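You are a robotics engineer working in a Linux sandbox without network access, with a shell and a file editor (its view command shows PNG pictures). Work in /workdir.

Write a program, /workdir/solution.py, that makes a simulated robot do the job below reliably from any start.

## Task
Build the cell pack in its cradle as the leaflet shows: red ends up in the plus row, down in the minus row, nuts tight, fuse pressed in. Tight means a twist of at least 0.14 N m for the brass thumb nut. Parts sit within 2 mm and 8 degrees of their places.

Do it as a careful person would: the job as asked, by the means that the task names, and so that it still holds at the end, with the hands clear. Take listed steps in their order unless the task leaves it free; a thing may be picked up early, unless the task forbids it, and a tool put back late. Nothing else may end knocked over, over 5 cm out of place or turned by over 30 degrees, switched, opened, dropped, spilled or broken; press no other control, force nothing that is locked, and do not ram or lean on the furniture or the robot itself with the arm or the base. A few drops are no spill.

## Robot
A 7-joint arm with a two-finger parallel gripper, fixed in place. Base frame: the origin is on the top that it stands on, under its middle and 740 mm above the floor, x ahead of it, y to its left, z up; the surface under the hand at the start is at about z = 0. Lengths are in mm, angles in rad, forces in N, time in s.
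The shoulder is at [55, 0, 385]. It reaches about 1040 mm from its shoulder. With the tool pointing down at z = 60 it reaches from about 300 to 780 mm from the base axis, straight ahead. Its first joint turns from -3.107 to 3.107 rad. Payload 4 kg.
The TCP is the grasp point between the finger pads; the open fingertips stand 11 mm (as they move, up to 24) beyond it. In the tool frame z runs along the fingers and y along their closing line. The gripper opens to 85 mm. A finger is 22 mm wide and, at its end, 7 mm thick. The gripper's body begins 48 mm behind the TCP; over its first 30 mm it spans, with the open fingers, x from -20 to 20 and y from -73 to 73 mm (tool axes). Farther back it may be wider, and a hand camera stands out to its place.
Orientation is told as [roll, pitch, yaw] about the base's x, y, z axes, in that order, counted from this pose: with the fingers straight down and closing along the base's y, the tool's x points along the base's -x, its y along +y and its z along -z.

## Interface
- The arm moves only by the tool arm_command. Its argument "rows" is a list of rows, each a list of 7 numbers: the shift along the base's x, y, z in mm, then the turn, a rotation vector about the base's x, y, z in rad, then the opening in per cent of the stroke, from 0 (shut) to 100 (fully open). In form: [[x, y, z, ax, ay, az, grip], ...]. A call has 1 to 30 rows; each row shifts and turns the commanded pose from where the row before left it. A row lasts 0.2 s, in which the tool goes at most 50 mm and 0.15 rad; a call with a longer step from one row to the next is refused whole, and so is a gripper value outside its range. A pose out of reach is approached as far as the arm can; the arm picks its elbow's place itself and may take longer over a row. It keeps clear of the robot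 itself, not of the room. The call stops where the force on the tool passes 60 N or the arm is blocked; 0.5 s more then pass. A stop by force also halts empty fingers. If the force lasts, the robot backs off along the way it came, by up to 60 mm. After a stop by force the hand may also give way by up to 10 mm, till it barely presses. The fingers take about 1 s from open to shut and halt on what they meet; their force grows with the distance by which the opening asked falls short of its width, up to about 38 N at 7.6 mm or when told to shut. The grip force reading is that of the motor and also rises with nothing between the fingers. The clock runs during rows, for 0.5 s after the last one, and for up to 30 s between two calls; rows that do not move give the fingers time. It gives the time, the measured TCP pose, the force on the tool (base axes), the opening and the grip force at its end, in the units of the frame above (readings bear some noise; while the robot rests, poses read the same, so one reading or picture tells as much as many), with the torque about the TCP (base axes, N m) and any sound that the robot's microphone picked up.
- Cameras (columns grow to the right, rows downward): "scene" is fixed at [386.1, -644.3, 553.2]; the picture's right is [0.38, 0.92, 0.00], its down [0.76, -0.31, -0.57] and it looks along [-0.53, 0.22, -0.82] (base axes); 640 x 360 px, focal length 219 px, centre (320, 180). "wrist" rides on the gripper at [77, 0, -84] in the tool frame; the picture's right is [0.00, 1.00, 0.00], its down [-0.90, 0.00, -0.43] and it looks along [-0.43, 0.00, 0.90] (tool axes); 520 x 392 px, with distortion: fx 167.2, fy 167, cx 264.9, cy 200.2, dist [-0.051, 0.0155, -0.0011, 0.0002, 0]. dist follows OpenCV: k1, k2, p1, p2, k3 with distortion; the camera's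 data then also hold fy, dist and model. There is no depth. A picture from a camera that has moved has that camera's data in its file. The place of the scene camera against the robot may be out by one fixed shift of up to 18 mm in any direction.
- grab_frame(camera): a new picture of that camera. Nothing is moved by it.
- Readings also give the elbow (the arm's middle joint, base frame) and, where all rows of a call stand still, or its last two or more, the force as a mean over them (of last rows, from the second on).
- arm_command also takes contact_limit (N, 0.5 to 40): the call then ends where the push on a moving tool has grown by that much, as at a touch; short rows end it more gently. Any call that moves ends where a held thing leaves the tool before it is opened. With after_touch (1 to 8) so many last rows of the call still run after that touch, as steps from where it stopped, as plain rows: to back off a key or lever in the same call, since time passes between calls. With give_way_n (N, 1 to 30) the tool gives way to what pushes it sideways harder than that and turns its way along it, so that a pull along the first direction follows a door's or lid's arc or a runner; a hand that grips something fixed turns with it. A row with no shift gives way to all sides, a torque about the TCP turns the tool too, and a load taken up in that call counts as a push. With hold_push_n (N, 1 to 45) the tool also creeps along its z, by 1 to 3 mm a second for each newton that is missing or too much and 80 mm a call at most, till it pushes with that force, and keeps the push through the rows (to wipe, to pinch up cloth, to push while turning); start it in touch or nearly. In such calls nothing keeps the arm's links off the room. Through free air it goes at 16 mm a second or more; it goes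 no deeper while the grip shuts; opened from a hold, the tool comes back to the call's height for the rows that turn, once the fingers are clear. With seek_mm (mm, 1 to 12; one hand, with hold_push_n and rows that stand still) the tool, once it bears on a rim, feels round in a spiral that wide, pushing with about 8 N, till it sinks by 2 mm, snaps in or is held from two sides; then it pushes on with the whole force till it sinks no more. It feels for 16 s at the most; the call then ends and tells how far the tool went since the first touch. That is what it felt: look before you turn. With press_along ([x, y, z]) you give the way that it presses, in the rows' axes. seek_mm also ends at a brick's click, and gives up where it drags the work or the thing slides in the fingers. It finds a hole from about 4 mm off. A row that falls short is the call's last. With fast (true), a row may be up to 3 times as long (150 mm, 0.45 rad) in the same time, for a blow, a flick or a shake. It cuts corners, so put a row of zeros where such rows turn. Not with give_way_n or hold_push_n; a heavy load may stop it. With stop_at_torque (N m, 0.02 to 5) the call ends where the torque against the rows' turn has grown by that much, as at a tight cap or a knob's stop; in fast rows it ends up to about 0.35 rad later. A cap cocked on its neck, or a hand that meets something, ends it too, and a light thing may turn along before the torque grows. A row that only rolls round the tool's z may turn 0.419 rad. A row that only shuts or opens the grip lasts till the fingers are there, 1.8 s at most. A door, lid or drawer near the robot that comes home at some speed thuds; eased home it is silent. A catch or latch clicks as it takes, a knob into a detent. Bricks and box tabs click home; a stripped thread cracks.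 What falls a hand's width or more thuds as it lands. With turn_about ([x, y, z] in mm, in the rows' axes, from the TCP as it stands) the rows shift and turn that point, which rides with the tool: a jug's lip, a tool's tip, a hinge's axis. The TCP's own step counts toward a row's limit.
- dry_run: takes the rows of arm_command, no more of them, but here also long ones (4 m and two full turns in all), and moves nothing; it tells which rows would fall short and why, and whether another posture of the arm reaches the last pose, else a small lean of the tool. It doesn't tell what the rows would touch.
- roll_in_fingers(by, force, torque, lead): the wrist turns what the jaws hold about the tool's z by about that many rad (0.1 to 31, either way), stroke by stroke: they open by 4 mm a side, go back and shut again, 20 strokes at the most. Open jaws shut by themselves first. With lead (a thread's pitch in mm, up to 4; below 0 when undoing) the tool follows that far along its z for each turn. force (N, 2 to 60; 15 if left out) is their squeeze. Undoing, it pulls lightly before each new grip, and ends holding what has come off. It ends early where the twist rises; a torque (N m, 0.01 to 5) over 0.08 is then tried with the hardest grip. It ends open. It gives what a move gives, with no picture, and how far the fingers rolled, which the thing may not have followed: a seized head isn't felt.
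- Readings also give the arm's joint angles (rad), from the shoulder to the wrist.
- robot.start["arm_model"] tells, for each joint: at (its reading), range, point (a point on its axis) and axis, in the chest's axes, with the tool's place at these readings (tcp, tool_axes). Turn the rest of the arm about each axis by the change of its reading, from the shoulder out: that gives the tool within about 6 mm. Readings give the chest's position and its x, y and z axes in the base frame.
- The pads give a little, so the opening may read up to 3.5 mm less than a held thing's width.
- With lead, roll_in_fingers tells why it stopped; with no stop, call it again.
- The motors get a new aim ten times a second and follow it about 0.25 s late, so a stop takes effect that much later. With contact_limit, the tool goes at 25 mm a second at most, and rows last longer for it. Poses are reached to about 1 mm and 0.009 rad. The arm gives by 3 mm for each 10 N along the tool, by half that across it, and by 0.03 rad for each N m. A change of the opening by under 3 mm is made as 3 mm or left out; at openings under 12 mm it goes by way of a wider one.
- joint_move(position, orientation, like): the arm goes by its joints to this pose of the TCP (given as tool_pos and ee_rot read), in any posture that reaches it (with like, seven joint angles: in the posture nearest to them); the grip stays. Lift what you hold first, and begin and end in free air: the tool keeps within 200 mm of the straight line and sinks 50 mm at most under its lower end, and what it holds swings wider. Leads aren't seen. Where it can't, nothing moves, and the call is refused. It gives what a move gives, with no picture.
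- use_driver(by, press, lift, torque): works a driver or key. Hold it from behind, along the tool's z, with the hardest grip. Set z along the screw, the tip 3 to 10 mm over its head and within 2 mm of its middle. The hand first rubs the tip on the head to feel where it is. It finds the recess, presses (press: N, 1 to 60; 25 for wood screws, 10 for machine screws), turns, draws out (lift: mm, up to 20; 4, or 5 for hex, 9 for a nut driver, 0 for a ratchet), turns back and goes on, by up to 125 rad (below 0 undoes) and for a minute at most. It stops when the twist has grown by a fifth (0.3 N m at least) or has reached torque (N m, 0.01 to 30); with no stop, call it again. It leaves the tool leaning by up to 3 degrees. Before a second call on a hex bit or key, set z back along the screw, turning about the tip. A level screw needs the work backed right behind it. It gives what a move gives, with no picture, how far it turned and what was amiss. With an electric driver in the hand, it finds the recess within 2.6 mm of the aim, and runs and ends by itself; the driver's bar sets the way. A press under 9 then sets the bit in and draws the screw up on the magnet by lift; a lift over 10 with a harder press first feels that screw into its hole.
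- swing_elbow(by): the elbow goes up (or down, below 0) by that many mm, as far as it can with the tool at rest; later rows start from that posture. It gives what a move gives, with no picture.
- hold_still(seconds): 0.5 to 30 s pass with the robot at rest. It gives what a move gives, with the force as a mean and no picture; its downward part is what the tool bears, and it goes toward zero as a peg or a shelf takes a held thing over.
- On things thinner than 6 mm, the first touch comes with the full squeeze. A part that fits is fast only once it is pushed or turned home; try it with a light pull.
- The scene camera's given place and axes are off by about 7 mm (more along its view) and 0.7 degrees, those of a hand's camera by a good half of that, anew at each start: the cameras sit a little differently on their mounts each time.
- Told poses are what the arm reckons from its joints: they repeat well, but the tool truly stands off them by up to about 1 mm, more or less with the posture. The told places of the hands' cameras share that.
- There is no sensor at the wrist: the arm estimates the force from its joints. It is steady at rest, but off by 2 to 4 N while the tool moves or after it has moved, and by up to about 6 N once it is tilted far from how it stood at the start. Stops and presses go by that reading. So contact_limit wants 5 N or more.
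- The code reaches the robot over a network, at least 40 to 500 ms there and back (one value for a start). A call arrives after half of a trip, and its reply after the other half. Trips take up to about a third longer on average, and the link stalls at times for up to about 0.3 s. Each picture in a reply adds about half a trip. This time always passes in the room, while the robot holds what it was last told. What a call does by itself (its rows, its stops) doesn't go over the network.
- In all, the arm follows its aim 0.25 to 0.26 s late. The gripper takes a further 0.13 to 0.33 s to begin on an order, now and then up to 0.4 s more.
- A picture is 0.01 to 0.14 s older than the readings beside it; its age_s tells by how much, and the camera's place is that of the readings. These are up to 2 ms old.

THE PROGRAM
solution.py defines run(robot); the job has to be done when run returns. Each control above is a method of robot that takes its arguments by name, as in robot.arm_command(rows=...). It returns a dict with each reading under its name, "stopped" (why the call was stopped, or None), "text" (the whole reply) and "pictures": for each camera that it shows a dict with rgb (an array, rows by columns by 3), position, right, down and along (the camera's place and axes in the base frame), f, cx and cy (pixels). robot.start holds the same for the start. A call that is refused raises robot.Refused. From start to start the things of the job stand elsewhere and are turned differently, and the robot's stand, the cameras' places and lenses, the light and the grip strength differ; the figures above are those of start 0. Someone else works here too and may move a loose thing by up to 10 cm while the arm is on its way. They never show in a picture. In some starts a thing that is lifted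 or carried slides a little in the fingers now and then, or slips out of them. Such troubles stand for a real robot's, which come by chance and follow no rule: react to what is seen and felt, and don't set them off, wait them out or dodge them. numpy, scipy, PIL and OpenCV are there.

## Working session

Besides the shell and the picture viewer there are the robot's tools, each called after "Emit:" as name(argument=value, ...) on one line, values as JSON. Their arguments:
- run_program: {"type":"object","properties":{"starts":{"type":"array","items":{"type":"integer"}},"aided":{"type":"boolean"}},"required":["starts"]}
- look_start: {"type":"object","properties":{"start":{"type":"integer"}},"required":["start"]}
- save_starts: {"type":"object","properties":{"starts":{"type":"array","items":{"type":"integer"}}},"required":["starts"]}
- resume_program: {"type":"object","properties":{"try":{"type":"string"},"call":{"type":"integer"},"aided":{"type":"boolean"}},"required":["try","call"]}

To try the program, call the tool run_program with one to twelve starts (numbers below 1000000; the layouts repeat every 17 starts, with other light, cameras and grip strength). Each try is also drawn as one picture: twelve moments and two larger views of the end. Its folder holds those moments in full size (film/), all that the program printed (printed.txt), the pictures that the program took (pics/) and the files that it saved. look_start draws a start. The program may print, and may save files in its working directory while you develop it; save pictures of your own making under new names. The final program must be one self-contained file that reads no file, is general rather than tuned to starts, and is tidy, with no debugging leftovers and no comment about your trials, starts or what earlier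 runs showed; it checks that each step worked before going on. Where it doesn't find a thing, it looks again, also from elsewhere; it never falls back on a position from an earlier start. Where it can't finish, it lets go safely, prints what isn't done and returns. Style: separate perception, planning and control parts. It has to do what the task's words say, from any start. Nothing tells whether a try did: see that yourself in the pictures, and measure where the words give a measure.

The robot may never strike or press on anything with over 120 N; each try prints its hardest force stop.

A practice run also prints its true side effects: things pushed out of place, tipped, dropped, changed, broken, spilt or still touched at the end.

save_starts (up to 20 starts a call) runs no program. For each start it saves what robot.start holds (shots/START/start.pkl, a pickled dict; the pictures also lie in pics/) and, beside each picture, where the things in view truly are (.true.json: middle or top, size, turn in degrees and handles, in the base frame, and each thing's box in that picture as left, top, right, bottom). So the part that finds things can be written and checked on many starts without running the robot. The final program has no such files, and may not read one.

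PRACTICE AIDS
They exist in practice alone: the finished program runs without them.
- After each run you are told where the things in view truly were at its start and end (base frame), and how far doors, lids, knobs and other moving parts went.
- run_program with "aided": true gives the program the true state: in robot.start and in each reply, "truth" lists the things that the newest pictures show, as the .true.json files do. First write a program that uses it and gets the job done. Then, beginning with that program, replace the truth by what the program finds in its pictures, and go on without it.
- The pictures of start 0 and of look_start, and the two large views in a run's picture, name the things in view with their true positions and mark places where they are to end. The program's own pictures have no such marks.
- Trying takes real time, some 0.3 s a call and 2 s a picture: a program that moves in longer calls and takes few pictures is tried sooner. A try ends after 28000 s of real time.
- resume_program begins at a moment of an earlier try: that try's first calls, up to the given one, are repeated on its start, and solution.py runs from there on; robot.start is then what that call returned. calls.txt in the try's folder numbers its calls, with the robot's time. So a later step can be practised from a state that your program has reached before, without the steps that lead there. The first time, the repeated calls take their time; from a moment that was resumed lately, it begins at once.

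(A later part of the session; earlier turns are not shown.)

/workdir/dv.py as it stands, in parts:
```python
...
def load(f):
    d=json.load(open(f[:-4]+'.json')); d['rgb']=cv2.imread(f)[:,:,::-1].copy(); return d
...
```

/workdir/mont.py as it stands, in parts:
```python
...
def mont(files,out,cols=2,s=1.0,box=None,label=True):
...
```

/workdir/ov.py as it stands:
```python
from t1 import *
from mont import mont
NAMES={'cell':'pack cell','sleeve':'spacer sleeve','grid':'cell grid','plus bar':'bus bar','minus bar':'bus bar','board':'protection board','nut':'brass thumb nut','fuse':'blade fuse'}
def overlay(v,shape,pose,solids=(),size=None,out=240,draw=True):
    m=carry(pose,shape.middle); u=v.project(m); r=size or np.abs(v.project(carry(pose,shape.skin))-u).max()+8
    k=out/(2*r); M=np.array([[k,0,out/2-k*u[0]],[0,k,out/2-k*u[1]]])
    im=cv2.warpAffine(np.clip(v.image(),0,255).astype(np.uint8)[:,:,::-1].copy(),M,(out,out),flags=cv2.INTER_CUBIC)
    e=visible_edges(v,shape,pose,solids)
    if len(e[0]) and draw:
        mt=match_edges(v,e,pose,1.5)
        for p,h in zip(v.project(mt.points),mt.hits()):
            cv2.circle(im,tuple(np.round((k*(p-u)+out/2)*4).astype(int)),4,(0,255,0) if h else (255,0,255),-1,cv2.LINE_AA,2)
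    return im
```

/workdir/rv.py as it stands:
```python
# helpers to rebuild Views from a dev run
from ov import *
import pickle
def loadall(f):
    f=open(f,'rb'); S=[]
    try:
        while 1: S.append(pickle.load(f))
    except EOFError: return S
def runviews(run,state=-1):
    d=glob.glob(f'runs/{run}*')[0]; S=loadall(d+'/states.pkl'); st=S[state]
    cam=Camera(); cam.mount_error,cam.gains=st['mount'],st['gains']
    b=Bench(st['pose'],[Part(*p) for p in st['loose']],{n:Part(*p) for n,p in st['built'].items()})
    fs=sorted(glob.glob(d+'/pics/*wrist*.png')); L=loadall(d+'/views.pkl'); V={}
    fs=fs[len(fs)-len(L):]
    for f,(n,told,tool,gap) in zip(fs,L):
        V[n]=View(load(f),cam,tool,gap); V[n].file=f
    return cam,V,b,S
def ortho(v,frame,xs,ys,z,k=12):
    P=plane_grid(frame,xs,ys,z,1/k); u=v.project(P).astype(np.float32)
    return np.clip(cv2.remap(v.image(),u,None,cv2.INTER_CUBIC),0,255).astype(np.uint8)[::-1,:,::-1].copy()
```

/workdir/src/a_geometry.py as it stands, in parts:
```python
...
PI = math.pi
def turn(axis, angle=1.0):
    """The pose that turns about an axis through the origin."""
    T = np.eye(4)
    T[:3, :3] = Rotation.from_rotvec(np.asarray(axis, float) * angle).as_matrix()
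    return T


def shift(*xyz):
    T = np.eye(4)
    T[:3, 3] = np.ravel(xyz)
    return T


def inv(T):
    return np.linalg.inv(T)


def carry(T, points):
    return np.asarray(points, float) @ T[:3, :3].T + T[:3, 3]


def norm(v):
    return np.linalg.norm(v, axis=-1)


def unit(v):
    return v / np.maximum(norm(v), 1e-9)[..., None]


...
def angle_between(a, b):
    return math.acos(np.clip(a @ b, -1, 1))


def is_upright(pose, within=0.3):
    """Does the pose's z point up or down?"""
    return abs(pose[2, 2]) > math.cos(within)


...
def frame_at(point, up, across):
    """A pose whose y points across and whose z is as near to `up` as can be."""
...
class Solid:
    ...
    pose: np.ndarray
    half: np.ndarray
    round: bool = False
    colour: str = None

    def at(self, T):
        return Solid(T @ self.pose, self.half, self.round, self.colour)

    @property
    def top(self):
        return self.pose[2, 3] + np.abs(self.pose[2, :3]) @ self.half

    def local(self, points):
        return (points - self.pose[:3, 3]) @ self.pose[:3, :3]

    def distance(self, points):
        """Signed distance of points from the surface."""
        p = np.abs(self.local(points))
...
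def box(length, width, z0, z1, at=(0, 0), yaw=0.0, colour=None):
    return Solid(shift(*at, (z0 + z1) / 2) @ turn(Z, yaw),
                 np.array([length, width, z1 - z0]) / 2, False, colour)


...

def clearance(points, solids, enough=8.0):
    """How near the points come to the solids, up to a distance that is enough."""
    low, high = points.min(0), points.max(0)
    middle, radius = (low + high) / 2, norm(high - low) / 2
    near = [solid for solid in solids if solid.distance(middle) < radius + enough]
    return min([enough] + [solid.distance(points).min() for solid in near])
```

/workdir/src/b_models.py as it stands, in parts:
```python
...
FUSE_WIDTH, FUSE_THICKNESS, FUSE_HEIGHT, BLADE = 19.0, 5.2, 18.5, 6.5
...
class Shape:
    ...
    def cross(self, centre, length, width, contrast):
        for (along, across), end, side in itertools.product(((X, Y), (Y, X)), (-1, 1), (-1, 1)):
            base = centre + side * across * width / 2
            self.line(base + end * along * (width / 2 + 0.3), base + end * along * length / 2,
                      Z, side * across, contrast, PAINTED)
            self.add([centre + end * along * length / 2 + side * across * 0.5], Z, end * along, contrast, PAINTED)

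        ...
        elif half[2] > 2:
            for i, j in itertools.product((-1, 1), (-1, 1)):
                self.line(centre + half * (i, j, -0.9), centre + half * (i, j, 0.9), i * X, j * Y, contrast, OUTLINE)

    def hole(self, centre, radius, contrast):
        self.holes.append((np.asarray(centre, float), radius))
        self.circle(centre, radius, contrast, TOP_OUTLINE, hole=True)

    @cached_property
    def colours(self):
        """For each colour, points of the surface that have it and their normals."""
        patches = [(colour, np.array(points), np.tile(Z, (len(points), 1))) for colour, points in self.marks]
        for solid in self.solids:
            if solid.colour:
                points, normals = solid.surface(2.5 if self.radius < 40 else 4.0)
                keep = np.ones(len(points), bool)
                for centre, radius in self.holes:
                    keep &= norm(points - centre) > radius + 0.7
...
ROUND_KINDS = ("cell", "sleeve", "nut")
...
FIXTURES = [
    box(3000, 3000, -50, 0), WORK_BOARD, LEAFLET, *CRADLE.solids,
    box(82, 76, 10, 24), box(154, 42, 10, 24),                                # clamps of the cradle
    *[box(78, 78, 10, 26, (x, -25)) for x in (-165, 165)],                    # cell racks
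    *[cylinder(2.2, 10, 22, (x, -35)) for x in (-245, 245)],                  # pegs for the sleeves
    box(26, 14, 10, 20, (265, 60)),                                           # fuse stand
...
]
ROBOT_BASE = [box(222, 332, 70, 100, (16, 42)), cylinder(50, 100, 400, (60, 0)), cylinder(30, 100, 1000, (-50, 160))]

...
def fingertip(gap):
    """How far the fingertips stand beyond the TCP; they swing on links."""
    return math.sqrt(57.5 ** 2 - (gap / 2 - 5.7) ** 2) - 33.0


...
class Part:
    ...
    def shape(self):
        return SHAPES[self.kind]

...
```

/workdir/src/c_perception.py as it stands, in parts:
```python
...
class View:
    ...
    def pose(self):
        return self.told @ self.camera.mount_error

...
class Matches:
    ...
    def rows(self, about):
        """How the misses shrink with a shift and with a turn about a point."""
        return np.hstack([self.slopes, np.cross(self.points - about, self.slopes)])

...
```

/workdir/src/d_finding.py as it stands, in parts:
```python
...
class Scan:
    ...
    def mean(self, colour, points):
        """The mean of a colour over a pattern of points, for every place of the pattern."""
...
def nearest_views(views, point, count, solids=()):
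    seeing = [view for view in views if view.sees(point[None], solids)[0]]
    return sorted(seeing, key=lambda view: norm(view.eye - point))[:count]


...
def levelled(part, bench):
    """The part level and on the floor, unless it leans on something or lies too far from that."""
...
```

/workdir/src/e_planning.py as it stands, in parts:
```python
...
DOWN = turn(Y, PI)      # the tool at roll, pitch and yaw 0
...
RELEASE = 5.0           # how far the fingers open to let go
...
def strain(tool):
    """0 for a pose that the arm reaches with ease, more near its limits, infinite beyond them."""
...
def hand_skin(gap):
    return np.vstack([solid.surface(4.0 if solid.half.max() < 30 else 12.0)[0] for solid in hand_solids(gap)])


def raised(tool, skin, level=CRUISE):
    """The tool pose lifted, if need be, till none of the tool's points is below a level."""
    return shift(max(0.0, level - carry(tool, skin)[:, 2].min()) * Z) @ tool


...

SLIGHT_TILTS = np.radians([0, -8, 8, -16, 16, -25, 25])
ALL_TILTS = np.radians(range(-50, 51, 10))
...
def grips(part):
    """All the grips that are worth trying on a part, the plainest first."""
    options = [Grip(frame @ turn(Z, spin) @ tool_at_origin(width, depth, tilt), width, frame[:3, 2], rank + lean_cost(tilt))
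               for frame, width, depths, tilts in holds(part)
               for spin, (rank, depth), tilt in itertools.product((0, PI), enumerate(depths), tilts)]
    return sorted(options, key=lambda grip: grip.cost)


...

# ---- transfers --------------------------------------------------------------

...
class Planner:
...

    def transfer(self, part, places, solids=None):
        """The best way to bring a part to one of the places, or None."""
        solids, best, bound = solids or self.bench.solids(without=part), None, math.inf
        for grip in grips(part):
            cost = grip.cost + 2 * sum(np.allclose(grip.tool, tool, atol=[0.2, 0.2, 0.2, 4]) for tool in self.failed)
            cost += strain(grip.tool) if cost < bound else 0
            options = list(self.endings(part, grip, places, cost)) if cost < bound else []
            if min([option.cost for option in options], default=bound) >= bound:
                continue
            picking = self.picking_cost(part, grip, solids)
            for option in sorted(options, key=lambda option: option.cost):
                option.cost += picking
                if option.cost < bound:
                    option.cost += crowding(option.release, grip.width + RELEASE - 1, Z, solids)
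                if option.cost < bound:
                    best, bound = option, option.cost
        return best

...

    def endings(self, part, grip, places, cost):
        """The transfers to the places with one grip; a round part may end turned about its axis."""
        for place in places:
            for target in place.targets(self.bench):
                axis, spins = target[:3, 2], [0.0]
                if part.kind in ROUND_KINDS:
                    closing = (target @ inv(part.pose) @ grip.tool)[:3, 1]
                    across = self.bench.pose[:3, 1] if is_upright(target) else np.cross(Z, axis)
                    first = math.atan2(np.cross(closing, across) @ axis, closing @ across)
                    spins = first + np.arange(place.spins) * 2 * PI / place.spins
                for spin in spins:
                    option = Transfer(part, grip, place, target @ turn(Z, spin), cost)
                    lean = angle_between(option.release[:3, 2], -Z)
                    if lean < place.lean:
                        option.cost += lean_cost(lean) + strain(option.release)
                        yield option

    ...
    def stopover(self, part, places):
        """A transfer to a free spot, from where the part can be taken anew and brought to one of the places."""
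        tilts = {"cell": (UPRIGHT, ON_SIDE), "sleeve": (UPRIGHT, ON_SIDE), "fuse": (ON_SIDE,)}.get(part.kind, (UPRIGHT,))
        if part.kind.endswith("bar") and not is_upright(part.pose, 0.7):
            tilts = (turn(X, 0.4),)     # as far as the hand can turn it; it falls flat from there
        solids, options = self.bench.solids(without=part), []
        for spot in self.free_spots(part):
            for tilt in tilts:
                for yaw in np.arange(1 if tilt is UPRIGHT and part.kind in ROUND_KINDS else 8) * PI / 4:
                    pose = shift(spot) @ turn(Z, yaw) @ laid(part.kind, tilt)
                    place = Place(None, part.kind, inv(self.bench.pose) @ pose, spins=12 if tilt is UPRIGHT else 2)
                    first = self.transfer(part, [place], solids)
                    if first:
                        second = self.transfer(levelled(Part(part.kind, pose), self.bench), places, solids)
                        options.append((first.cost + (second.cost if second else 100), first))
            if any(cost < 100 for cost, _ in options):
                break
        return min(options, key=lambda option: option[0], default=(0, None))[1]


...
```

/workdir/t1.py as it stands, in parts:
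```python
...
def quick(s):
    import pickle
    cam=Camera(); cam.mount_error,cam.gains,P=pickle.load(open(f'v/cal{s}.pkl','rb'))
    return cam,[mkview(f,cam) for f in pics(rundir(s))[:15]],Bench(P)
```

```bash
cd /workdir && cat > tdbg.py <<'EOF'
from rv import *
np.set_printoptions(precision=1,suppress=True,linewidth=200)
ims=[]
for s,kind,gone in ((0,'grid',('cell','sleeve')),(16,'minus bar',('cell','sleeve','grid','plus bar')),(3,'sleeve',('cell',)),(11,'fuse',('cell','sleeve','grid','plus bar','minus bar','board','nut'))):
    cam,vs,b=quick(s); b.loose=[levelled(Part(*p),b) for p in pickle.load(open(f'v/parts{s}.pkl','rb')) if p[0] not in gone]
    p=min([p for p in b.loose if p.kind==kind],key=lambda p:norm(p.middle))
    print(s,kind,p.middle,carry(inv(b.pose),p.middle),np.round(p.pose[2,:3],2))
    solids=b.solids(without=p); rows=[]
    for g in grips(p):
        if strain(g.tool)==math.inf: continue
        sk=carry(g.tool,hand_skin(round(g.opening))); sk=np.vstack([sk,sk[::2]+20*g.approach,sk[1::2]+50*g.approach])
        d=[so.distance(sk).min() if so.distance(sk.mean(0))<400 else 99 for so in solids]; i=int(np.argmin(d))
        rows.append((d[i],i,round(math.degrees(angle_between(g.tool[:3,2],-Z))),g.width,strain(g.hover),carry(inv(g.tool),sk[solids[i].distance(sk).argmin()])))
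    print(len(rows),len(FIXTURES))
    for r in sorted(rows,key=lambda r:-r[0])[:5]: print('   clr %.1f solid %d tilt %d w %.0f hover %.1f'%r[:5],r[5])
    for v in nearest_views(vs[2:],p.middle,2): ims.append(overlay(v,p.shape,p.pose,size=70,out=300))
mont(ims,'v/a.png',4)
EOF
OMP_NUM_THREADS=1 python3 tdbg.py
```

```text
0 grid [ 337.7 -381.9   20.5] [-48.9  82.6  20.5] [0.  0.2 1. ]
30 21
   clr 2.5 solid 6 tilt 9 w 56 hover 0.0 [-3.7 42.   5.1]
   clr 2.4 solid 6 tilt 12 w 56 hover 0.0 [-3.7 42.   8.9]
   clr 2.4 solid 6 tilt 12 w 56 hover 0.0 [-3.7 42.   8.9]
   clr 2.4 solid 6 tilt 12 w 56 hover inf [  3.7 -42.    8.9]
   clr 2.3 solid 6 tilt 18 w 56 hover 0.0 [ 0.  42.   8.9]
16 minus bar [227.6 408.8  17.5] [-202.9  153.3   17.5] [-0.  0.  1.]
28 21
   clr -0.3 solid 14 tilt 25 w 12 hover 0.6 [-7.3 20.  24. ]
   clr -0.3 solid 14 tilt 25 w 12 hover 0.2 [  7.3 -20.   24. ]
   clr -0.5 solid 14 tilt 16 w 12 hover 0.2 [-3.7 20.  24. ]
   clr -0.5 solid 14 tilt 16 w 12 hover 0.1 [  3.7 -20.   24. ]
   clr -1.0 solid 14 tilt 8 w 12 hover 0.1 [  0. -20.  24.]
3 sleeve [ 84.6 219.9  32. ] [-245.2  -35.6   32. ] [-0. -0.  1.]
132 21
   clr -1.8 solid 21 tilt 16 w 13 hover 0.0 [-16.5  20.5   0.9]
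   clr -2.2 solid 21 tilt 16 w 13 hover 0.0 [-16.5 -20.5   0.9]
   clr -2.2 solid 21 tilt 25 w 13 hover 0.0 [-32.1 -13.5 -21.3]
   clr -2.2 solid 21 tilt 25 w 13 hover 0.0 [-32.1  20.5 -21.3]
   clr -2.3 solid 21 tilt 25 w 13 hover 0.0 [-19.5  20.5   2. ]
11 fuse [638.5 135.8   2.6] [ 258.8 -118.9    2.6] [-0.  1. -0.]
66 21
   clr -1.5 solid 1 tilt 40 w 18 hover 0.9 [-11. -23.  16.]
   clr -1.8 solid 1 tilt 20 w 18 hover 0.2 [11.  23.  19.8]
   clr -1.8 solid 1 tilt 20 w 18 hover 0.2 [-11.  -23.   19.8]
   clr -1.8 solid 1 tilt 30 w 18 hover 0.4 [-11. -23.  16.]
   clr -1.8 solid 1 tilt 30 w 18 hover 0.3 [11. 23. 16.]
```

View /workdir/v/a.png

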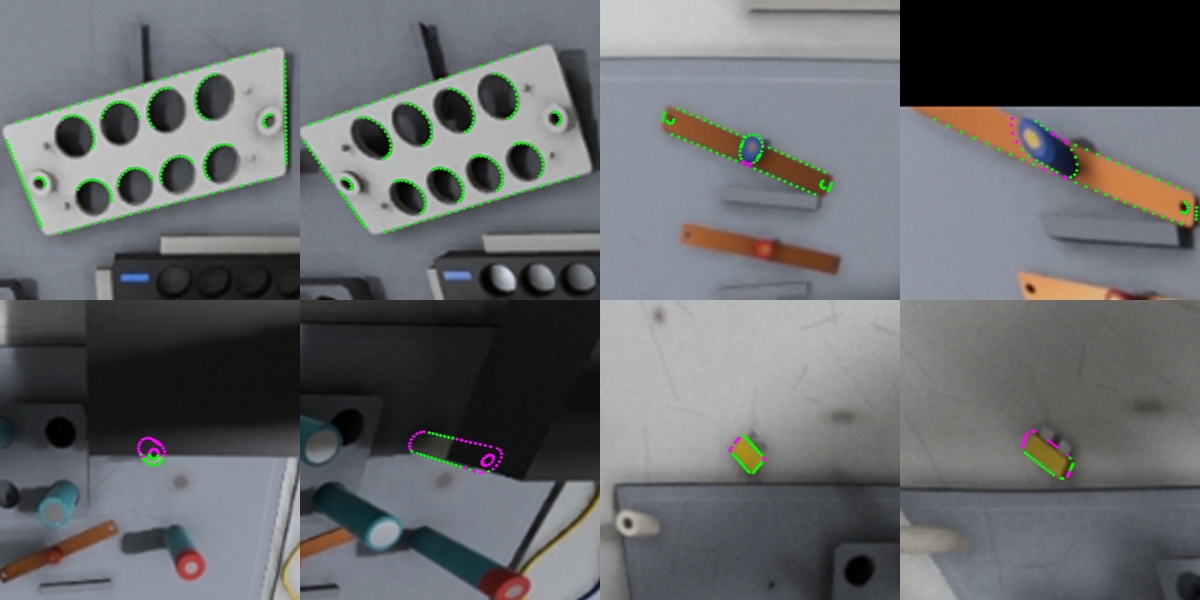

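```bash
cd /workdir && python3 - <<'EOF'
p='src/e_planning.py'; s=open(p).read()
a=s.index('SLIGHT_TILTS = '); b=s.index('# ---- transfers')
s=s[:a]+'''SLIGHT_TILTS = tuple(np.radians([0, -8, 8, -16, 16, -25, 25]))
ALL_TILTS = tuple(np.radians(range(-50, 51, 10)))


@dataclass
class Hold:
    """A place where a part can be held, and the ways to try there."""
    frame: np.ndarray       # on top of the part; the fingers close along its y
    width: float
    depths: tuple           # how far the pads reach down, the best first
    offsets: tuple          # of the pads along the frame's x, the best first
    tilts: tuple = SLIGHT_TILTS


@dataclass
class Grip:
    tool: np.ndarray
    width: float
    opening: float
    approach: np.ndarray    # the direction from which the fingers come
    cost: float
    room_cost: float = None

    @property
    def before(self):
        """The pose from which the fingers go straight in."""
        return shift(25 * self.approach) @ self.tool

    @property
    def hover(self):
        return raised(self.before, hand_skin(round(self.opening)))


def lean_cost(tilt):
    return 2 * abs(tilt) + tilt ** 2


@lru_cache(maxsize=None)
def tool_at_origin(width, depth, tilt):
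    """The tool closing along y, with what its pads reach below the origin centred there."""
    tool = turn(Y, tilt) @ DOWN
    pad = carry(tool, [(x, 0, fingertip(width) - z) for x in np.linspace(-11, 11, 12) for z in range(0, 38, 2)])
    top = pad[:, 2].min() + depth
    return shift(-pad[pad[:, 2] <= top, 0].mean(), 0, -top) @ tool


def holds(part):
    """Where a part can be held as it lies."""
    x, y, z, _ = part.pose[:3].T
    upright = is_upright(part.pose, 0.7)
    if part.kind in ROUND_KINDS:
        width, half = 2 * part.shape.solids[0].half[0], part.shape.middle[2]
        if upright:
            top = frame_at(part.middle + half * z * np.sign(z[2]), z * np.sign(z[2]), y)
            depths = {"cell": (20, 14), "sleeve": (16, 12), "nut": (6.5,)}[part.kind]
            offsets, tilts = (0,) if part.kind == "nut" else (0, -5, 5), (*SLIGHT_TILTS, -0.7, 0.7)
            return [Hold(top @ turn(Z, n * PI / 12), width, depths, offsets, tilts) for n in range(12)]
        top = frame_at(part.middle, Z, unit(np.cross(Z, z))) @ shift(width / 2 * Z)
        return [Hold(top, width, (width - 1.5, width - 3), (0, 11 - half, half - 11), ALL_TILTS)]
    if part.kind == "fuse":
        if upright:
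            return [Hold(frame_at(carry(part.pose, FUSE_HEIGHT * Z), z, x), FUSE_WIDTH, (9,), (0,))]
        up = y * np.sign(y[2])
        top, depths = carry(part.pose, (FUSE_HEIGHT - 3) * Z) + up * FUSE_THICKNESS / 2, (FUSE_THICKNESS - 0.4,)
        return [Hold(frame_at(top - below * z, up, across), width, depths, offsets, ALL_TILTS) for across, width, below, offsets
                in ((x, FUSE_WIDTH, 0, (0, -3, 3)), (x, FUSE_WIDTH, 7, (0,)), (z, FUSE_HEIGHT, 6, (0, -6, 6)))]
    if part.kind in ("grid", "board"):
        height, width, depths = (8, 56, (11, 7, 5)) if part.kind == "grid" else (3, 54, (5.2, 2.2))
        return [Hold(frame_at(carry(part.pose, height * Z), z, y), width, depths, (0, -20, 20, -40, 40))] if z[2] > 0.7 else []
    if upright:     # a bar is held by its post
        return [Hold(frame_at(carry(part.pose, 15 * Z), z, y), 12, (14.2, 11, 7), (0, -5, 5))]
    return [Hold(frame_at(carry(part.pose, 16 * Z), Z, x) @ shift(5.8 * Z), 11.6, (10.5,), (0, -1.5, 1.5))]


def grips(part):
    """All the grips that are worth trying on a part, the plainest first."""
    options = []
    for hold in holds(part):
        for frame in (hold.frame, hold.frame @ turn(Z, PI)):
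            ways = itertools.product(enumerate(hold.depths), enumerate(hold.offsets), hold.tilts)
            for (shallowness, depth), (rank, offset), tilt in ways:
                tool = frame @ shift(offset * X) @ tool_at_origin(hold.width, depth, tilt)
                cost = shallowness + 0.8 * ((rank + 1) // 2) + lean_cost(tilt)
                options += [Grip(tool, hold.width, hold.width + margin, frame[:3, 2], cost + extra)
                            for margin, extra in ((14, 0), (7, 0.6))]
    return sorted(options, key=lambda grip: grip.cost)


def crowding(tool, gap, direction, solids):
    """A cost for how near the hand comes to things on its way to a pose; infinite if it would touch."""
    skin = carry(tool, hand_skin(round(gap)))
    swept, cost = np.vstack([skin, skin[::2] + 20 * direction, skin[1::2] + 50 * direction]), 0.0
    fingers = norm(swept - tool[:3, 3]) < 90
    for room in itertools.chain(clearances(swept[fingers], solids, 8), clearances(swept[~fingers], solids, 12)):
        if room < 0.3:
            return math.inf
        cost += max(2 / (room + 0.5) - 0.2, 0)
    return cost


'''+s[b:]
a=s.index('    def transfer(self'); b=s.index('    def endings')
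s=s[:a]+'''    def transfer(self, part, places, solids=None, options=None):
        """The best way to bring a part to one of the places, or None."""
        solids, best, bound = solids or self.bench.solids(without=part), None, math.inf
        for grip in options or grips(part):
            if grip.cost >= bound:
                break
            if grip.room_cost is None:
                grip.room_cost = self.room_cost(part, grip, solids)
            if grip.cost + grip.room_cost >= bound:
                continue
            for option in sorted(self.endings(part, grip, places), key=lambda option: option.cost):
                if option.cost < bound:
                    option.cost += crowding(option.release, grip.width + RELEASE - 1, Z, solids)
                if option.cost < bound:
                    best, bound = option, option.cost
        return best

    def room_cost(self, part, grip, solids):
        """What it costs to reach a grip among the other things."""
        cost = strain(grip.tool) + 2 * sum(np.allclose(grip.tool, tool, atol=[0.2, 0.2, 0.2, 4]) for tool in self.failed)
        if cost < math.inf:
            cost += crowding(grip.tool, grip.opening, grip.approach, solids)
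        if cost == math.inf or clearance(carry(grip.tool, hand_skin(round(grip.width) + 2)), part.solids()) < 0.2:
            return math.inf
        return cost + strain(grip.hover) / 2

'''+s[b:]
s=s.replace("def endings(self, part, grip, places, cost):","def endings(self, part, grip, places):")
s=s.replace("target @ turn(Z, spin), cost)","target @ turn(Z, spin), grip.cost + grip.room_cost)")
s=s.replace("solids, options = self.bench.solids(without=part), []\n        for spot","solids, ways, options = self.bench.solids(without=part), grips(part), []\n        for spot")
s=s.replace("first = self.transfer(part, [place], solids)","first = self.transfer(part, [place], solids, ways)")
open(p,'w').write(s)
p='src/a_geometry.py'; s=open(p).read()
a=s.index('def clearance(')
s=s[:a]+'''def clearances(points, solids, enough):
    """How near the points come to each of the solids that may be nearer than a distance."""
    low, high = points.min(0), points.max(0)
    middle, radius = (low + high) / 2, norm(high - low) / 2
    for solid in solids:
        if solid.top > low[2] - enough and solid.distance(middle) < radius + enough:
            yield solid.distance(points).min()


def clearance(points, solids, enough=8.0):
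    """How near the points come to the solids, up to a distance that is enough."""
    return min([enough, *clearances(points, solids, enough)])


'''
s=s.replace('''    @property
    def top(self):''','''    @cached_property
    def top(self):''')
open(p,'w').write(s)
p='src/b_models.py'; s=open(p).read()
s=s.replace("box(222, 332, 70, 100, (16, 42))","box(222, 334, 72, 100, (16.5, 42.5))")
open(p,'w').write(s)
EOF
(OMP_NUM_THREADS=1 python3 tplan.py 0 16 2 4 6 8 10 12 14  > v/p0.txt 2>&1 &) ; OMP_NUM_THREADS=1 timeout 570 python3 tplan.py 3 11 15 1 5 7 9 13 > v/p1.txt 2>&1; cat v/p0.txt v/p1.txt
```

```text
0 c0.1 c0.1 c0.8(8/8) c1.4(8/8) c0.9 c1.0 c1.0 c1.1 s1.1 s3.7(25/25) g6.2(27/25) p2.0 m2.1(5/0) b1.2 n0.9 n0.9 STAGE-f4.0(10/10) f7.6(50/40) 49s
16 c0.1 c0.1 c0.3 c0.4 c1.0 c1.0 c1.1 c1.1 s1.0 STAGE-s4.7(30/51) s1.0 g2.6(11/0) p3.2 m3.1 b1.2 n0.7 STAGE-n1.2(8/8) n0.7 f6.4(34/40) 42s
2 c0.1 c0.1 c0.3 c0.9 c1.0 c1.0 c1.1 c1.1 s1.0 s1.1 g0.9 p2.0 m2.2 b1.3 n0.7 n0.7 STAGE-f7.3(30/30) f7.4(50/40) 53s
4 c0.1 c0.2 c0.6 c1.0(8/8) c1.0 c1.0 c1.8(8/8) c1.8(8/8) s1.0 s1.1 g0.9 p2.2 m2.3(19/0) b1.3 n0.7 n0.8 f7.6(50/40) 42s
6 c0.1 c0.4 c1.0(8/8) c1.0(8/8) c1.0 c1.0 c1.8(8/8) c1.8(8/8) s1.0 s1.0 g1.7(6/0) p2.1 m2.4 b1.3 n0.7 n0.8 f7.8(50/40) 45s
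8 c0.1 c0.1 c0.3 c0.3 c1.0 c1.0 c1.0 c1.1 s1.8(8/8) s2.4(8/8) g0.8 STAGE-p6.8(0/67) p2.8(23/0) m2.4(21/0) b1.2 n0.7 n1.4 f10.4(30/60) 37s
10 c0.1 c0.2 c0.9(8/8) c1.0(8/8) c1.0 c1.0 c1.8(8/8) c1.8(8/8) s1.0 s1.1 g1.6(7/0) p2.4 m2.1 b1.3 n0.7 n0.7 STAGE-f6.7(16/40) f7.3(50/40) 66s
12 c0.1 c0.2 c0.3 c0.3 c1.0 c1.0 c1.8(8/8) c1.8(8/8) s1.0 s1.7(8/8) g2.0 p3.2(8/8) m2.1 b1.3 n0.7 n0.8 f8.3(30/60) 45s
3 STAGE-c2.3(10/10) c7.3(50/40) c0.1 c1.0(8/8) c2.2(8/8) c1.0 c1.0 c1.8(8/8) c2.5(8/8) s1.1 s4.7(16/16) g1.0 p2.4 m2.2 b1.3 n0.7 n0.8 f7.2(50/40) 59s
11 c0.1 c0.7(8/8) c0.9(8/8) c1.0(8/8) c1.0 c1.0 c1.8(8/8) c1.8(8/8) s1.0 s2.7(16/16) g0.9 p2.1 m2.4 b1.3 n0.7 n0.8 STAGE-f5.9 f7.3(50/40) 58s
15 c7.1(50/40) c0.1 c0.3 c0.3 c1.0 c1.0 c1.8(8/8) c1.8(8/8) s1.0 s3.4(25/25) g2.5(7/0) STAGE-p7.0(16/51) p2.3 m2.0 b1.3 n0.7 n0.7 f7.4(50/40) 46s
1 c0.0 c0.8(8/8) c0.9(8/8) c1.7(16/16) c1.0 c1.0 c1.8(8/8) c1.8(8/8) s1.0 s1.8(8/8) g2.3(8/0) p2.4 m2.0 b1.3 n0.7 n0.7 f7.6(50/40) 38s
5 c0.1 c0.2 c0.3 c1.7(16/16) c1.0 c1.0 c1.8(8/8) c1.8(8/8) s1.0 s1.1 g1.5(5/0) p2.3 m2.0 b1.3 n0.7 n1.0 f7.8(40/50) 45s
7 c0.1 c0.2 c0.3 c0.6 c1.0 c1.0 c1.8(8/8) c1.8(8/8) s1.0 s1.7(8/8) g1.3(6/0) p2.3 m2.2(14/0) b1.3 n0.9 n0.9 f9.5(0/90) 44s
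9 c0.1 c0.2 c0.3 c0.7 c1.0 c1.0 c1.8(8/8) c1.8(8/8) s1.0 s2.5(16/16) g2.3(8/0) p2.9(8/8) m2.0 b1.3 n0.7 n0.8 f9.2(40/50) 45s
13 c0.1 c0.1 c0.3 c1.7(8/8) c1.0 c1.0 c1.1 c1.1 s1.0 s1.4 g1.2 p2.1 m2.1 b1.3 n0.7 n0.8 STAGE-f3.1(19/0) f7.4(50/40) 56s
```

```bash
cd /workdir && ls && wc -l src/* && cat dev.sh build.sh
```

```text
build.sh
crop.py
dev.sh
ds.py
dv.py
exp1.py
lib0.py
m1.py
m2.py
meas.py
mont.py
ov.py
par.pkl
par2.pkl
pics
res.py
runs
rv.py
shots
solution.py
src
src_v1
start0
t1.py
t2.py
t3.py
t4.py
t5.py
t6.py
t7.py
t8.py
tdbg.py
tf.py
tplan.py
v
x1.py
  194 src/a_geometry.py
  351 src/b_models.py
  301 src/c_perception.py
  193 src/d_finding.py
  327 src/e_planning.py
   86 src/f_control.old
  228 src/g_job.old
   87 src/y_dev.py
 1767 total
cat src/[a-y]_*.py > solution.py
cat src/[a-x]_*.py > solution.py
```

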